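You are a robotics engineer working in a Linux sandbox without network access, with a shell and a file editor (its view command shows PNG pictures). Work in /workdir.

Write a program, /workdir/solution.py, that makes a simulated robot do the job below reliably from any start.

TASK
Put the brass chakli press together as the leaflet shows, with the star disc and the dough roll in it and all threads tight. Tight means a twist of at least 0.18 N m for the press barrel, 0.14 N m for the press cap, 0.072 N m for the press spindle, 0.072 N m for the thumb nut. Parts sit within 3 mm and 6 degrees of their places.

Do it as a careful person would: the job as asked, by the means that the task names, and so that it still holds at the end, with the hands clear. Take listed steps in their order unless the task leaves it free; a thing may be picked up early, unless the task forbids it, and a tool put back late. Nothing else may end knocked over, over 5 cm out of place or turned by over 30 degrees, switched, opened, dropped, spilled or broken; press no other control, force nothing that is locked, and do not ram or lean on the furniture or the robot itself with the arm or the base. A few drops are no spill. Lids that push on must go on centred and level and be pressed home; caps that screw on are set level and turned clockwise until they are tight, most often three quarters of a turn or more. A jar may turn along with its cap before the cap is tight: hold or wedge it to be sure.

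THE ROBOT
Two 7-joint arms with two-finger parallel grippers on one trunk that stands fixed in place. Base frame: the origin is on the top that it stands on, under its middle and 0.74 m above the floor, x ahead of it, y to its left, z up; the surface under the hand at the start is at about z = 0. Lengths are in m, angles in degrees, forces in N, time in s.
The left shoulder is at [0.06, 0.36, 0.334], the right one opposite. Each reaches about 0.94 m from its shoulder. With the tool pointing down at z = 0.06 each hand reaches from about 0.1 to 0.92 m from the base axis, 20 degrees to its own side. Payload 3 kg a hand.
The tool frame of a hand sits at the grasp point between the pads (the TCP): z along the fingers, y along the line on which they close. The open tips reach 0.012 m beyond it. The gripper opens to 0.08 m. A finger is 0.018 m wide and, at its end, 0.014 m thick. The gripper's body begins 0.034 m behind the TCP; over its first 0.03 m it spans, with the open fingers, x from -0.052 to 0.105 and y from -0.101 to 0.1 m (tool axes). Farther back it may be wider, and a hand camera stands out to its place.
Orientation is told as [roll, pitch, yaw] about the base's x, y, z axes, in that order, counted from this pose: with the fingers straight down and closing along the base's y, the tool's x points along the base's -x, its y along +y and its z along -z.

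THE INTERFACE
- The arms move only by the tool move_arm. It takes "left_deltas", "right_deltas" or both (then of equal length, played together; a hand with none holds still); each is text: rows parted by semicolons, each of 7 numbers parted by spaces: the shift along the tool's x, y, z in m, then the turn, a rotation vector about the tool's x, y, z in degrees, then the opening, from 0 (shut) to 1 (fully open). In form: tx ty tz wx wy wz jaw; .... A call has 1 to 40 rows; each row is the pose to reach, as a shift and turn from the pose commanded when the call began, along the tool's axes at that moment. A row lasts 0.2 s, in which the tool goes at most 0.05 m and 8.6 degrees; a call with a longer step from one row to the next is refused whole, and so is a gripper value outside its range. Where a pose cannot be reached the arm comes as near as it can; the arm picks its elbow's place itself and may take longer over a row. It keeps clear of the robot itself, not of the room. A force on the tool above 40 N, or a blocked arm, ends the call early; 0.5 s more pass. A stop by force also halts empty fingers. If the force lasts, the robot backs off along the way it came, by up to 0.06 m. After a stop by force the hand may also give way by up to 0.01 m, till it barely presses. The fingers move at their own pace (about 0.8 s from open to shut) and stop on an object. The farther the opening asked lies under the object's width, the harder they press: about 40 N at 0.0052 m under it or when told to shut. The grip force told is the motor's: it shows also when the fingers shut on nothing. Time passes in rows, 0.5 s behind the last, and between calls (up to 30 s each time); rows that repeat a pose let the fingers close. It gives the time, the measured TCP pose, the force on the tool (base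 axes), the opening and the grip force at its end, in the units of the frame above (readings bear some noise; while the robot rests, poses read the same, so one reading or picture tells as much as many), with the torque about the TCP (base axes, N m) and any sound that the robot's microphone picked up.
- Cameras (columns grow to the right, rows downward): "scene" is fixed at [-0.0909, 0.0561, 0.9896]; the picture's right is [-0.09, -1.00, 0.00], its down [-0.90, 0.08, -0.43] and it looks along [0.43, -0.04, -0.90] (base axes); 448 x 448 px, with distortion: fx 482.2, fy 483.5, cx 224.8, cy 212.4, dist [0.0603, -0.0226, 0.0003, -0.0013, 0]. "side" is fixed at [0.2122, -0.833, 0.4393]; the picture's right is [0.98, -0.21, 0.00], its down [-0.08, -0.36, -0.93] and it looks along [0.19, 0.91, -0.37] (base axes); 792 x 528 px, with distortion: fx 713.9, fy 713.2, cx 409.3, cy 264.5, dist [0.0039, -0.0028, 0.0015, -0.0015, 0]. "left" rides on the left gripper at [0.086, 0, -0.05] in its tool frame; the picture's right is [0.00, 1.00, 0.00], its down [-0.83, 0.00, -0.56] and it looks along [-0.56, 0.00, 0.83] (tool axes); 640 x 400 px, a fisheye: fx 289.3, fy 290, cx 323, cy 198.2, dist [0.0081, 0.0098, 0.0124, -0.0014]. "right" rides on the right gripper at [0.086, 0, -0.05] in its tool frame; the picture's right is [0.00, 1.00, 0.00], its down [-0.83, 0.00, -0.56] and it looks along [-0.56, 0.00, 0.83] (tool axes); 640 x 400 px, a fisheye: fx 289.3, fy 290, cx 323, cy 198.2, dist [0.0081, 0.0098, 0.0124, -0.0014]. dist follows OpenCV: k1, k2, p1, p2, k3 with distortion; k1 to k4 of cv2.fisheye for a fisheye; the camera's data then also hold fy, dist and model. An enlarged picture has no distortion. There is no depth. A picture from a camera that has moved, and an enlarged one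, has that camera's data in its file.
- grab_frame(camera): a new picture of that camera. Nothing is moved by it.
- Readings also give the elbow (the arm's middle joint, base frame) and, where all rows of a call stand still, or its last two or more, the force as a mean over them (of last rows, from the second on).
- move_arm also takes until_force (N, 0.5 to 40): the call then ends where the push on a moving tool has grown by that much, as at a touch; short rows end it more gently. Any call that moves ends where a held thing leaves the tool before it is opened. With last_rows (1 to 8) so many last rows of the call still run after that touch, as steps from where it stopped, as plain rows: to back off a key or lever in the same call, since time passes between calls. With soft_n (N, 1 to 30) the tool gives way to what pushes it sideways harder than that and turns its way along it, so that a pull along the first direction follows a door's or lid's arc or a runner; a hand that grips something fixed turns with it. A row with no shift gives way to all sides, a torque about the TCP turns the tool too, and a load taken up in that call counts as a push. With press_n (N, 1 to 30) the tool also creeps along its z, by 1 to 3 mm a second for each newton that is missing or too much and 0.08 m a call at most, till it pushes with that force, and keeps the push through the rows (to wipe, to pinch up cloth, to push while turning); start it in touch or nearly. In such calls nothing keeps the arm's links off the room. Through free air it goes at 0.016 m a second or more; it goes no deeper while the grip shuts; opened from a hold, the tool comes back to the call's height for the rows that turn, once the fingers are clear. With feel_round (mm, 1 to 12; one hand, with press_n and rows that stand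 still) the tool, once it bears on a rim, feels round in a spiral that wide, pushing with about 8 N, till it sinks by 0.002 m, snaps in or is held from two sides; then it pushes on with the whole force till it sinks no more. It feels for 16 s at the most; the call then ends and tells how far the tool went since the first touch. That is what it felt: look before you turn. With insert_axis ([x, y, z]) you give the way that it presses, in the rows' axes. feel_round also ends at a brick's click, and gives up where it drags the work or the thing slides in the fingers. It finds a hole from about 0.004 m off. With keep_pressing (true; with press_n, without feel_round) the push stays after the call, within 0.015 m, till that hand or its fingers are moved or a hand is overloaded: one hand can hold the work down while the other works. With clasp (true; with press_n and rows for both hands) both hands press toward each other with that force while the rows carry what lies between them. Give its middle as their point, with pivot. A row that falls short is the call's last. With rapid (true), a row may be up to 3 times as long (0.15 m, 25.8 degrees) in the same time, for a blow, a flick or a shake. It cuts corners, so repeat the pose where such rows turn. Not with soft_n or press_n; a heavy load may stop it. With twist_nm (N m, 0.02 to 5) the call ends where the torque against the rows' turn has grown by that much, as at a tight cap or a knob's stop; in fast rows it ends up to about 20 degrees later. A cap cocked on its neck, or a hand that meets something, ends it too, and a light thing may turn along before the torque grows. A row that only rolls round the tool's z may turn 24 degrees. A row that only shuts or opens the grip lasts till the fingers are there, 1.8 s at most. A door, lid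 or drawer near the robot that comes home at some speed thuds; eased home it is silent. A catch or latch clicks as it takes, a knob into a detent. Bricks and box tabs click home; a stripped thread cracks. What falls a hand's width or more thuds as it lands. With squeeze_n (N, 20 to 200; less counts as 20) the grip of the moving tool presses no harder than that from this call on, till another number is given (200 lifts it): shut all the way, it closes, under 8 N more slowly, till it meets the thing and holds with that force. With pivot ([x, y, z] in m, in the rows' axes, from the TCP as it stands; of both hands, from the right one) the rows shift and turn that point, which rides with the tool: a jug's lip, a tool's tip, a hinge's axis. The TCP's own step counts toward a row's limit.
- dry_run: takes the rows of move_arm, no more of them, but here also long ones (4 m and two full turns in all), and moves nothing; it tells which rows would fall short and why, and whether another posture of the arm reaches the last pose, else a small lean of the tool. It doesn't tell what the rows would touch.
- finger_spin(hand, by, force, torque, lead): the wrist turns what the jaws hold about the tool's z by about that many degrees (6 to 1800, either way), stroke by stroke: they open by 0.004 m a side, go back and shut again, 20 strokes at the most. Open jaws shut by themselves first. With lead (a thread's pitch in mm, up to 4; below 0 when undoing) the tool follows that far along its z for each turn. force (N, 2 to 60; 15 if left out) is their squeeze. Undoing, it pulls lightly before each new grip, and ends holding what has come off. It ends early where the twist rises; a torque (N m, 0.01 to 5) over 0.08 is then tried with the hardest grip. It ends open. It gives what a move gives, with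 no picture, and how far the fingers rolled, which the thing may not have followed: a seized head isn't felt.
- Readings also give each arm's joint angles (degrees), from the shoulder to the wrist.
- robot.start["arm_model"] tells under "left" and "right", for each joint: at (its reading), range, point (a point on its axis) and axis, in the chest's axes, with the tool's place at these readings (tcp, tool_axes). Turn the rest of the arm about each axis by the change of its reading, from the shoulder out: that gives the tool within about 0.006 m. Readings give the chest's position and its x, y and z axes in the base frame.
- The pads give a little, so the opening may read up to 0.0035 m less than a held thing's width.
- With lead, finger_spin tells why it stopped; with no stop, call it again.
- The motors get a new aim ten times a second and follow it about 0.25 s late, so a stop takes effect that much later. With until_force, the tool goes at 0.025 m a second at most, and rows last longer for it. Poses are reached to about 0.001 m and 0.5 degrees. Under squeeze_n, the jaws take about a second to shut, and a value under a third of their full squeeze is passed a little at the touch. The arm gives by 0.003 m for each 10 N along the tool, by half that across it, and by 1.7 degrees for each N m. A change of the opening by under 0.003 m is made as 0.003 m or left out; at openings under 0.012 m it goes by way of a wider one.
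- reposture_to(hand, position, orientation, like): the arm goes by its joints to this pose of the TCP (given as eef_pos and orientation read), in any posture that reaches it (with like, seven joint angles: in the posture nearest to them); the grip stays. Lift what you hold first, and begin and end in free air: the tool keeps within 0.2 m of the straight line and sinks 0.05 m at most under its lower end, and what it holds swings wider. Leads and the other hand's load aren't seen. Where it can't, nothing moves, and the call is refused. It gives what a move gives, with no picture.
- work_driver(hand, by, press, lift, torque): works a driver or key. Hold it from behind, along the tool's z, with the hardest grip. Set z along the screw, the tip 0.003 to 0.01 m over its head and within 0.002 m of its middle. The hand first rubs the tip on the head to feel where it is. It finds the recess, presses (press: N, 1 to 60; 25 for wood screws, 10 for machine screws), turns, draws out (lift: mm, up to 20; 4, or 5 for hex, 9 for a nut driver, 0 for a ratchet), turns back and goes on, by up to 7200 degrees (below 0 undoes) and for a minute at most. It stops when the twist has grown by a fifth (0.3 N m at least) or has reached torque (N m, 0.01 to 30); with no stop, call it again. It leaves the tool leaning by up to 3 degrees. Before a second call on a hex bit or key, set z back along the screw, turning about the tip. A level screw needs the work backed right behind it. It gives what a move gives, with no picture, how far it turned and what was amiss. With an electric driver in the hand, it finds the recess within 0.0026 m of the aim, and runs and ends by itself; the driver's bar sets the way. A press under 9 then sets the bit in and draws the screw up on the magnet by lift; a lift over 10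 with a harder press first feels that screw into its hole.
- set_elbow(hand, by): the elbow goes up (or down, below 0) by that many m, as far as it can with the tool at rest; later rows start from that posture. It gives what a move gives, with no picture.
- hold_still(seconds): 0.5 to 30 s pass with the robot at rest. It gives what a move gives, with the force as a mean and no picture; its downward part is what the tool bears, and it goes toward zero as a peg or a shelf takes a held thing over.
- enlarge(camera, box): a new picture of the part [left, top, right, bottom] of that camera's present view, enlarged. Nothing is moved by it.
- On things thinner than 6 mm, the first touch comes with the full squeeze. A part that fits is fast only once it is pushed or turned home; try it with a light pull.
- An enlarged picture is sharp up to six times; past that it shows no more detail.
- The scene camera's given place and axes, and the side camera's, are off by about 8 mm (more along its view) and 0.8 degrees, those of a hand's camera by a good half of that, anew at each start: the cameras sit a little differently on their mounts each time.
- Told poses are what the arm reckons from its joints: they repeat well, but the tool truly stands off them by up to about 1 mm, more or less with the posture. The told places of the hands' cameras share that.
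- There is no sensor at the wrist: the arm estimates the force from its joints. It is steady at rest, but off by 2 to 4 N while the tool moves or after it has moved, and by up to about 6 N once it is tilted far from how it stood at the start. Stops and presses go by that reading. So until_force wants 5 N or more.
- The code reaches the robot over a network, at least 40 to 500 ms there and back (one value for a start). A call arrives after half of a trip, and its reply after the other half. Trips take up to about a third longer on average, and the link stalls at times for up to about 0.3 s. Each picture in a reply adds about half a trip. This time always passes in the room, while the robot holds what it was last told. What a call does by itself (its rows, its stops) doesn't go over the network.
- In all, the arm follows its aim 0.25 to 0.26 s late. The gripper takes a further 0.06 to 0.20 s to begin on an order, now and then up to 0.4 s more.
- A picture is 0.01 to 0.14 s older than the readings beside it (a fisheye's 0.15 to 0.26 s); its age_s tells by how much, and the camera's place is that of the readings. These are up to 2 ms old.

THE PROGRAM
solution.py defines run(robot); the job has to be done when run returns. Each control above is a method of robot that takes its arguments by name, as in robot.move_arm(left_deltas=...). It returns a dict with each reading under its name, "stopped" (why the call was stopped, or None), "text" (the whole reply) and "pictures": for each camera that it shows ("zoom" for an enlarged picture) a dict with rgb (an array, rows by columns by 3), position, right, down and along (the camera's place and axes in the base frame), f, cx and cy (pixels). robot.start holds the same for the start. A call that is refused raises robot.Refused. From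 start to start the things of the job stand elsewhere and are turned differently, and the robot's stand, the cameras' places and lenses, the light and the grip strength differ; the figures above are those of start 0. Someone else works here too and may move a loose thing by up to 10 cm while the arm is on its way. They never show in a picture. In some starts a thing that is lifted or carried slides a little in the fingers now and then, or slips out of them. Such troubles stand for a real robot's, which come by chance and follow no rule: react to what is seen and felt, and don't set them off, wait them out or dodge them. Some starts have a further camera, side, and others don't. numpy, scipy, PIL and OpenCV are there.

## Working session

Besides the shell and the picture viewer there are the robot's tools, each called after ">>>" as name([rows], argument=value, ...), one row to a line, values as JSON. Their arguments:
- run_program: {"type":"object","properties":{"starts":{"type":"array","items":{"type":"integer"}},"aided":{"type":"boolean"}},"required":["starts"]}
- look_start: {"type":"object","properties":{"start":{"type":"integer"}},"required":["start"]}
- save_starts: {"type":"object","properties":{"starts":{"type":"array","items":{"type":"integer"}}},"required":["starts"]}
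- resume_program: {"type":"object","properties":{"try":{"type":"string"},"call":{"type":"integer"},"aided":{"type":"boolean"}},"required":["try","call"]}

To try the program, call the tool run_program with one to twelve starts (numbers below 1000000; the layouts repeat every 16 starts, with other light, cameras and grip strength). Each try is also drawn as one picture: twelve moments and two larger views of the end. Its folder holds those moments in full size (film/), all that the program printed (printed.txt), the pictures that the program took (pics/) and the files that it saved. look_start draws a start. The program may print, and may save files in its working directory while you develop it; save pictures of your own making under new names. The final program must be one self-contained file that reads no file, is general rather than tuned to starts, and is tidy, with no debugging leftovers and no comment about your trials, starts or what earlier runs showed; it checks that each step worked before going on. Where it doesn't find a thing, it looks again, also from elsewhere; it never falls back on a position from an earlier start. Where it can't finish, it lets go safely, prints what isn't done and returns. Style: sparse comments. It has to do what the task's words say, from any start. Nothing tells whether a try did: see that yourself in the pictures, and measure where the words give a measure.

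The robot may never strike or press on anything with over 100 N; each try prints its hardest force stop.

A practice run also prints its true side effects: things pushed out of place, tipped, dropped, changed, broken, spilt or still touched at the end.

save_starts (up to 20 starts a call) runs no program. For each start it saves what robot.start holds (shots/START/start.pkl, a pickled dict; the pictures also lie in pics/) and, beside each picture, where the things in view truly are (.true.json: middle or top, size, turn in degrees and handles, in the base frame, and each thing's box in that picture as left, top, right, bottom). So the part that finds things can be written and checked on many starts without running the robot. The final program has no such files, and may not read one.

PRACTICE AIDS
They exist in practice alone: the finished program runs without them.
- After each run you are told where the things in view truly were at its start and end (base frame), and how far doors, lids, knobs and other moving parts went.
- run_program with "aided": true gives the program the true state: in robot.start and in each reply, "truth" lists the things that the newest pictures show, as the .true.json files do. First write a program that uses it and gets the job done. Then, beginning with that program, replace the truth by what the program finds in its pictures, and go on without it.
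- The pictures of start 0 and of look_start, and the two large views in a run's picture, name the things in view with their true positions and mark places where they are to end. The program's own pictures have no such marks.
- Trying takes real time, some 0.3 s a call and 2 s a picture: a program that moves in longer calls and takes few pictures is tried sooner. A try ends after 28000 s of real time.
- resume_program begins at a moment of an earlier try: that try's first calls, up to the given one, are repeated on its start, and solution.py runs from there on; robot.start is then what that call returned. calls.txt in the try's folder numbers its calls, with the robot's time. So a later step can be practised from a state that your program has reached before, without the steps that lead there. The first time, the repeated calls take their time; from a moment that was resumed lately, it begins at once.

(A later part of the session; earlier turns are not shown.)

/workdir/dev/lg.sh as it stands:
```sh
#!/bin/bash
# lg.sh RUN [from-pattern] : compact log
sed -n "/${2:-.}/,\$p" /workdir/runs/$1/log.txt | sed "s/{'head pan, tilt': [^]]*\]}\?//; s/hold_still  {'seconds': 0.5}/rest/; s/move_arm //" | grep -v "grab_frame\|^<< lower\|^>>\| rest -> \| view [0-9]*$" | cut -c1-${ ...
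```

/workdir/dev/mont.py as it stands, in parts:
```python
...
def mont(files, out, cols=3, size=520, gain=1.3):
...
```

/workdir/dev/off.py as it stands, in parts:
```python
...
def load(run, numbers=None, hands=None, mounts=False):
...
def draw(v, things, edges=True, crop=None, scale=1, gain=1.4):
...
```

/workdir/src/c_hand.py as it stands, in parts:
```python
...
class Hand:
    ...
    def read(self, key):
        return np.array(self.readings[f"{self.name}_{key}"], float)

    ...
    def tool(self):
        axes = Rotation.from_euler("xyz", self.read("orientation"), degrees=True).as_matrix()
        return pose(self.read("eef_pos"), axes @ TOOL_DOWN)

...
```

```bash
cd /workdir && dev/lg.sh 022_start12 . 170 | sed 's/gap.*q\[[^]]*\]//; s/ | cap.*//' | head -34; echo; grep -h -A4 ">> lower" runs/009_start12/log.txt runs/014_start12/log.txt runs/018_start12/log.txt | grep "move_arm" | sed 's/.*-> //; s/gap.*q\[[^]]*\]//' | cut -c1-130; grep -h "touch\|<< measure_load" runs/0{09,10,14,18,20,21}_start12/log.txt | cut -c1-130
```

```text
  TRUE spindle [286, 30] yaw -140 tilt 0 z [108, 210]
   #464 32 rows to -0.0009 -0.0003 -0 3.56 0.84 -119.94 0 {'press_n': 6, 'soft_n': 2} -> l t671.8 p[0.2859, 0.0301, 0.1841] o[0.0, 1.8, 132.3] F[-1.3, 0.9, 5.6] Tz-0.08 g
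  TRUE spindle [286, 30] yaw -21 tilt 0 z [105, 207]
   #466 1 rows to 0 0 0 0 0 0 0.36 {'squeeze_n': 200} -> l t673.5 p[0.2861, 0.0302, 0.1841] o[0.1, 1.8, 132.3] F[-0.8, 1.0, -1.1] Tz-0.09 gap0.0290 g0 q[77, -12, -22, 157
   #467 12 rows to 0 0 -0.0042 0 0 119.1 0.36  -> l t676.5 p[0.2853, 0.0307, 0.1858] o[-1.3, -1.2, 13.5] F[-0.7, 0.0, -0.1] Tz0.11 gap0.0290 g0 q[48, -11, 8, 157, 2, 33, 
   #468 1 rows to -0.0005 -0.0003 0.0018 -1.3 1.2 -0.01 0.36  -> l t677.3 p[0.2856, 0.0306, 0.1836] o[0.0, 0.2, 13.3] F[-0.5, 0.0, -0.5] Tz0.04 gap0.0290 g0 q[48, -10, 8,
   #469 1 rows to 0 0 0 0 0 0 0 {'squeeze_n': 200} -> l t678.4 p[0.2857, 0.0305, 0.1836] o[0.1, 0.2, 12.7] F[0.3, -1.2, 0.6] Tz0.05 gap0.0169 g45 q[48, -10, 8, 156, 3, 35
   #470 14 rows to 0 0 0 -0 -0 -120 0 {'press_n': 8, 'soft_n': 2} -> l t682.3 p[0.2855, 0.0302, 0.1802] o[0.1, 0.2, 133.0] F[0.1, -0.4, 6.6] Tz0.08 gap0.0169 g45 q[68, -1
  TRUE spindle [286, 30] yaw 100 tilt 0 z [101, 204]
   #472 1 rows to 0 0 0 0 0 0 0.36 {'squeeze_n': 200} -> l t684.2 p[0.2855, 0.0302, 0.1801] o[0.1, 0.1, 133.1] F[0.4, -0.1, -0.1] Tz0.06 gap0.0290 g0 q[68, -10, -13, 156,
   #473 13 rows to 0 0 -0.0042 0 0 116.4 0.36  -> l t687.4 p[0.2856, 0.0309, 0.1817] o[-0.1, 0.3, 17.0] F[-1.0, 0.0, -0.7] Tz0.11 gap0.0290 g0 q[39, -10, 17, 156, 6, 34, 
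   #474 1 rows to -0.0002 -0.0004 0.0017 -0.1 -0.3 0 0.36  -> l t688.3 p[0.2855, 0.0308, 0.1799] o[-0.1, -0.1, 16.7] F[0.9, 0.3, -0.8] Tz-0.02 gap0.0290 g0 q[39, -10, 18,
   #475 1 rows to 0 0 0 0 0 0 0 {'squeeze_n': 200} -> l t689.3 p[0.2857, 0.0304, 0.18] o[0.0, -0.2, 16.7] F[0.8, -0.1, -0.8] Tz0.00 gap0.0169 g45 q[39, -10, 18, 156, 5, 3
   #476 14 rows to 0 0 0 -0 -0 -120 0 {'press_n': 8, 'soft_n': 2} -> l t693.3 p[0.2856, 0.0303, 0.1763] o[0.0, 0.1, 136.8] F[-1.8, -2.6, 7.1] Tz0.08 gap0.0169 g45 q[60, -
  TRUE spindle [285, 30] yaw -141 tilt 0 z [98, 200]
   #478 1 rows to 0 0 0 0 0 0 0.36 {'squeeze_n': 200} -> l t694.9 p[0.2856, 0.0303, 0.1762] o[0.0, 0.0, 136.7] F[-0.8, -1.4, -0.3] Tz0.08 gap0.0288 g0 q[60, -9, -5, 156, 
   #479 12 rows to 0 0 -0.0042 0 0 118.3 0.36  -> l t698.0 p[0.2846, 0.0311, 0.1772] o[0.2, -0.3, 18.9] F[0.7, -0.3, -1.0] Tz-0.08 gap0.0288 g0 q[33, -10, 24, 156, 7, 34,
   #480 1 rows to -0.001 -0.001 0.0002 0.2 0.3 0 0.36  -> l t698.8 p[0.2858, 0.0302, 0.1774] o[0.2, -0.3, 18.4] F[-0.6, 0.0, -1.1] Tz0.02 gap0.0288 g0 q[33, -10, 24, 156,
   #481 1 rows to 0 0 0 0 0 0 0 {'squeeze_n': 200} -> l t699.9 p[0.286, 0.0302, 0.1775] o[0.1, 0.2, 18.4] F[-1.9, -1.1, -0.6] Tz0.07 gap0.0167 g45 q[33, -10, 24, 156, 7, 
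   #482 14 rows to 0 0 0 -0 -0 -120 0 {'press_n': 8, 'soft_n': 2} -> l t703.8 p[0.2853, 0.0305, 0.174] o[-0.4, 0.5, 138.4] F[-1.0, 0.9, 7.1] Tz-0.01 gap0.0167 g45 q[54, -
  TRUE spindle [286, 30] yaw -22 tilt 0 z [95, 197]
   #484 1 rows to 0 0 0 0 0 0 0.36 {'squeeze_n': 200} -> l t705.4 p[0.2855, 0.0308, 0.1739] o[-0.3, 0.5, 138.3] F[0.4, -0.9, -1.6] Tz-0.03 gap0.0288 g0 q[54, -9, 2, 156, 
   #485 12 rows to 0 0 -0.0042 0 0 119.1 0.36  -> l t708.4 p[0.2859, 0.0308, 0.1751] o[0.1, -0.6, 19.7] F[-0.6, -0.2, -0.7] Tz0.06 gap0.0288 g0 q[28, -10, 30, 156, 8, 33,
   #486 1 rows to 0.0001 -0.0003 0.0011 0.1 0.6 0 0.36  -> l t709.2 p[0.2858, 0.0315, 0.1737] o[-0.3, 0.0, 19.3] F[-0.4, -1.1, -0.3] Tz-0.10 gap0.0288 g0 q[28, -10, 29, 1
   #487 1 rows to 0 0 0 0 0 0 0 {'squeeze_n': 200} -> l t710.5 p[0.2859, 0.0313, 0.1738] o[-0.3, 0.0, 19.3] F[0.1, -1.9, 0.0] Tz-0.08 gap0.0167 g45 q[28, -10, 29, 156, 9,
   #488 14 rows to 0 0 0 -0 -0 -120 0 {'press_n': 8, 'soft_n': 2} -> l t714.4 p[0.2854, 0.0307, 0.1706] o[0.3, -0.1, 139.3] F[-3.1, 0.3, 6.1] Tz0.00 gap0.0167 g45 q[50, -
  TRUE spindle [286, 30] yaw 97 tilt 0 z [91, 194]
   #490 1 rows to 0 0 0 0 0 0 0.36 {'squeeze_n': 200} -> l t716.0 p[0.2854, 0.0306, 0.1705] o[0.2, -0.1, 139.3] F[-1.7, 0.5, -1.1] Tz0.01 gap0.0288 g0 q[50, -8, 6, 156, 2
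   #491 12 rows to 0 0 -0.0042 0 0 118.4 0.36  -> l t719.1 p[0.2855, 0.0313, 0.1712] o[-0.2, 0.1, 21.0] F[0.0, 0.3, -1.2] Tz0.12 gap0.0288 g0 q[26, -10, 32, 156, 10, 32, 
   #492 1 rows to -0.0001 -0.0009 0.0012 -0.2 -0.1 0 0.36  -> l t719.9 p[0.2859, 0.0303, 0.1703] o[0.3, 0.0, 20.8] F[-0.4, 0.2, 0.7] Tz-0.06 gap0.0288 g0 q[25, -9, 32, 15
   #493 1 rows to 0 0 0 0 0 0 0 {'squeeze_n': 200} -> l t721.1 p[0.2859, 0.0304, 0.1703] o[0.2, 0.0, 20.8] F[-0.5, 0.7, 0.9] Tz-0.05 gap0.0167 g44 q[25, -9, 32, 156, 9, 3
   #494 14 rows to 0 0 0 -0 -0 -120 0 {'press_n': 8, 'soft_n': 2} -> l t725.1 p[0.2856, 0.0303, 0.167] o[-0.3, 0.2, 140.9] F[1.6, 0.6, 7.6] Tz-0.05 gap0.0167 g45 q[47, -8
  TRUE spindle [286, 30] yaw -143 tilt 0 z [88, 190]
   #496 1 rows to 0 0 0 0 0 0 0.36 {'squeeze_n': 200} -> l t726.8 p[0.2857, 0.0304, 0.1669] o[-0.3, 0.0, 140.9] F[0.1, 1.0, -1.4] Tz-0.02 gap0.0288 g0 q[47, -8, 9, 156, 2

r t132.9 p[0.2853, 0.0298, 0.0355] o[0.1, -0.3, 0.1] F[0.9, -0.9, -1.0] Tz-0.03  STOP stopped in row 9 (right hand): the held thin
r t329.3 p[0.2888, 0.0304, 0.1177] o[0.0, 8.0, -19.9] F[0.4, -0.2, -2.1] Tz-0.13   {'head pan, tilt': [12.6, 68.8]}
r t330.7 p[0.2889, 0.0308, 0.1114] o[-0.2, 7.6, -20.0] F[0.0, -0.5, -2.0] Tz-0.11   {'head pan, tilt': [12.6, 68.8]}
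r t331.9 p[0.289, 0.0302, 0.1087] o[-0.1, 7.6, -20.0] F[0.5, 0.2, -1.6] Tz-0.13   {'head pan, tilt': [12.6, 68.8]}
r t438.7 p[0.2848, 0.0319, 0.1348] o[0.3, -0.3, -19.9] F[-0.4, -0.4, -1.3] Tz0.04   {'head pan, tilt': [12.6, 68.8]}
r t439.9 p[0.2841, 0.032, 0.1303] o[0.3, -0.3, -19.9] F[-0.7, -0.4, -1.5] Tz-0.04   {'head pan, tilt': [12.6, 68.8]}
r t441.3 p[0.2841, 0.0315, 0.1267] o[-0.1, -0.6, -19.9] F[-0.1, 0.3, -1.1] Tz-0.00   {'head pan, tilt': [12.6, 68.8]}
r t442.4 p[0.2843, 0.0317, 0.117] o[0.3, -0.3, -19.9] F[0.2, 0.2, -1.6] Tz0.05   {'head pan, tilt': [12.6, 68.8]}
r t443.6 p[0.284, 0.0314, 0.1125] o[0.2, -0.3, -19.9] F[0.1, 0.7, -1.7] Tz0.11   {'head pan, tilt': [12.6, 68.8]}
r t444.8 p[0.2844, 0.0325, 0.1085] o[0.3, -0.3, -19.9] F[-1.1, 0.2, -1.8] Tz0.12   {'head pan, tilt': [12.6, 68.8]}
l t493.6 p[0.2847, 0.0324, 0.1331] o[0.3, 2.8, 139.9] F[0.3, 1.0, -1.2] Tz-0.07   {'head pan, tilt': [12.6, 68.8]}
l t494.9 p[0.2846, 0.0328, 0.1269] o[0.7, 2.4, 139.9] F[-0.5, 1.7, -1.3] Tz-0.02   {'head pan, tilt': [12.6, 68.8]}
l t495.9 p[0.2847, 0.0319, 0.1249] o[0.3, 2.7, 139.9] F[0.5, 1.1, -1.6] Tz-0.02   {'head pan, tilt': [12.6, 68.8]}
l t496.9 p[0.2849, 0.0321, 0.1157] o[0.6, 2.9, 139.9] F[1.1, -0.1, -2.9] Tz0.01   {'head pan, tilt': [12.6, 68.8]}
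l t498.4 p[0.2852, 0.0317, 0.1156] o[0.5, 3.0, 139.9] F[-1.5, -0.4, 0.0] Tz-0.03  STOP stopped in row 4 (left hand): the force on 
<< measure_load 0.1s star disc  foot [ 0.3  0.1 10.3] lean 179.5 axis [-0.007 -0.004 -1.   ] head -75.2 q 0.98
touch True
<< measure_load 0.0s barrel     foot [-70.2  -0.1  25.2] lean 110.3 axis [ 0.938  0.001 -0.347] head 179.8 q 0.99
<< measure_load 0.1s barrel     foot [-0.4  0.1 78.5] lean 179.8 axis [ 0.003 -0.001 -1.   ] head -75.0 q 0.54
touch False
touch True
<< measure_load 0.1s dough roll foot [-2.9  0.2 47.7] lean 172.3 axis [ 0.135 -0.002 -0.991] head -60.3 q 0.64
touch False
<< measure_load 0.1s piston     foot [-0.9 -0.  28.7] lean 179.6 axis [-0.007  0.003 -1.   ] head -60.3 q 0.97
touch False
touch False
<< measure_load 0.1s cap        foot [ 0.1 -0.3 26.5] lean 177.2 axis [ 0.048  0.009 -0.999] head 15.5 q 0.79
touch False
touch True
<< measure_load 0.1s cap        foot [-0.  -0.1 32.3] lean 177.3 axis [ 0.047  0.006 -0.999] head 15.4 q 0.85
touch False
touch True
<< measure_load 0.1s spindle    foot [-1.5 -0.2 80.3] lean 179.2 axis [ 0.014 -0.    -1.   ] head 60.1 q 0.92
touch False
touch True
<< measure_load 0.1s spindle    foot [-2.2 -1.  79.2] lean 178.4 axis [ 0.026  0.011 -1.   ] head 60.0 q 0.92
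touch False
touch True
```

```bash
cd /workdir && for r in 009 014 018; do grep -n "view\|CHECKPOINT" runs/${r}_start12/log.txt | tail -12 | tr '\n' ';'; echo; done; cat dev/mont.py
```

```text
115:   #78 view 27;130:   #88 view 28;133:   #91 view 29;140:CHECKPOINT disc_aimed call 92 t 130.6;145:   #94 view 30;151:   #98 view 31;153:CHECKPOINT disc call 99 t 138.1;161:   #103 view 32;164:   #106 view 33;177:   #114 view 34;180:   #117 view 35;190:   #122 view 36;
10:   #209 view 49;13:   #212 view 50;22:   #216 view 51;37:   #226 view 52;40:   #229 view 53;47:CHECKPOINT dough_aimed call 230 t 324.3;59:   #237 view 54;63:CHECKPOINT dough call 238 t 336.8;
104:CHECKPOINT piston_aimed call 299 t 435.9;118:CHECKPOINT piston_in call 306 t 446.0;124:   #310 view 69;128:CHECKPOINT piston call 311 t 450.9;138:   #317 view 70;141:   #320 view 71;150:   #324 view 72;165:   #334 view 73;168:   #337 view 74;175:CHECKPOINT cap_aimed call 338 t 489.8;188:   #345 view 75;192:CHECKPOINT cap_on call 346 t 500.9;
import sys, cv2, numpy as np
def mont(files, out, cols=3, size=520, gain=1.3):
    ims=[]
    for f in files:
        im=cv2.imread(f) if isinstance(f,str) else f
        s=size/max(im.shape[:2]); im=cv2.resize(im,None,fx=s,fy=s,interpolation=cv2.INTER_AREA if s<1 else cv2.INTER_CUBIC)
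        im=np.clip(im*float(gain),0,255).astype(np.uint8)
        if isinstance(f,str): cv2.putText(im,f.split('/')[-1][:-4],(4,14),0,0.5,(0,255,255),1)
        ims.append(im)
    H=max(i.shape[0] for i in ims); W=max(i.shape[1] for i in ims)
    ims=[cv2.copyMakeBorder(i,0,H-i.shape[0],0,W-i.shape[1],0) for i in ims]
    while len(ims)%cols: ims.append(np.zeros_like(ims[0]))
    cv2.imwrite(out,np.vstack([np.hstack(ims[i:i+cols]) for i in range(0,len(ims),cols)]))
if __name__=='__main__':
    mont(sys.argv[4:], '/workdir/dev/v.png', int(sys.argv[1]), int(sys.argv[2]), float(sys.argv[3]))
```

```bash
cd /workdir && cat > /tmp/a.py <<'E'
exec(open('/workdir/dev/off.py').read())
ims=[]
for run,n in (('009_start12',31),('014_start12',54),('018_start12',69),('018_start12',73),('024_start12',None)):
    if n is None:
        V,H=load(run,None,mounts=True); V=V[-2:]
    else: V,H=load(run,[n],mounts=True)
    for v in V: ims.append(draw(v,[])); print(run,v.tool[:3,3],v.rgb.shape,v.f)
mont(ims,'/workdir/dev/v.png',3,520,1.0)
E
python3 /tmp/a.py
```

```text
009_start12 [0.2854 0.0296 0.1053] (640, 640, 3) 1219.1
014_start12 [0.295  0.0281 0.1581] (640, 640, 3) 499.7
018_start12 [0.2841 0.0322 0.1582] (640, 640, 3) 489.9
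018_start12 [0.2856 0.0318 0.2091] (640, 640, 3) 562.9
024_start12 [0.2855 0.0286 0.2444] (640, 640, 3) 440.3
024_start12 [0.2857 0.0285 0.2446] (640, 640, 3) 440.3
```

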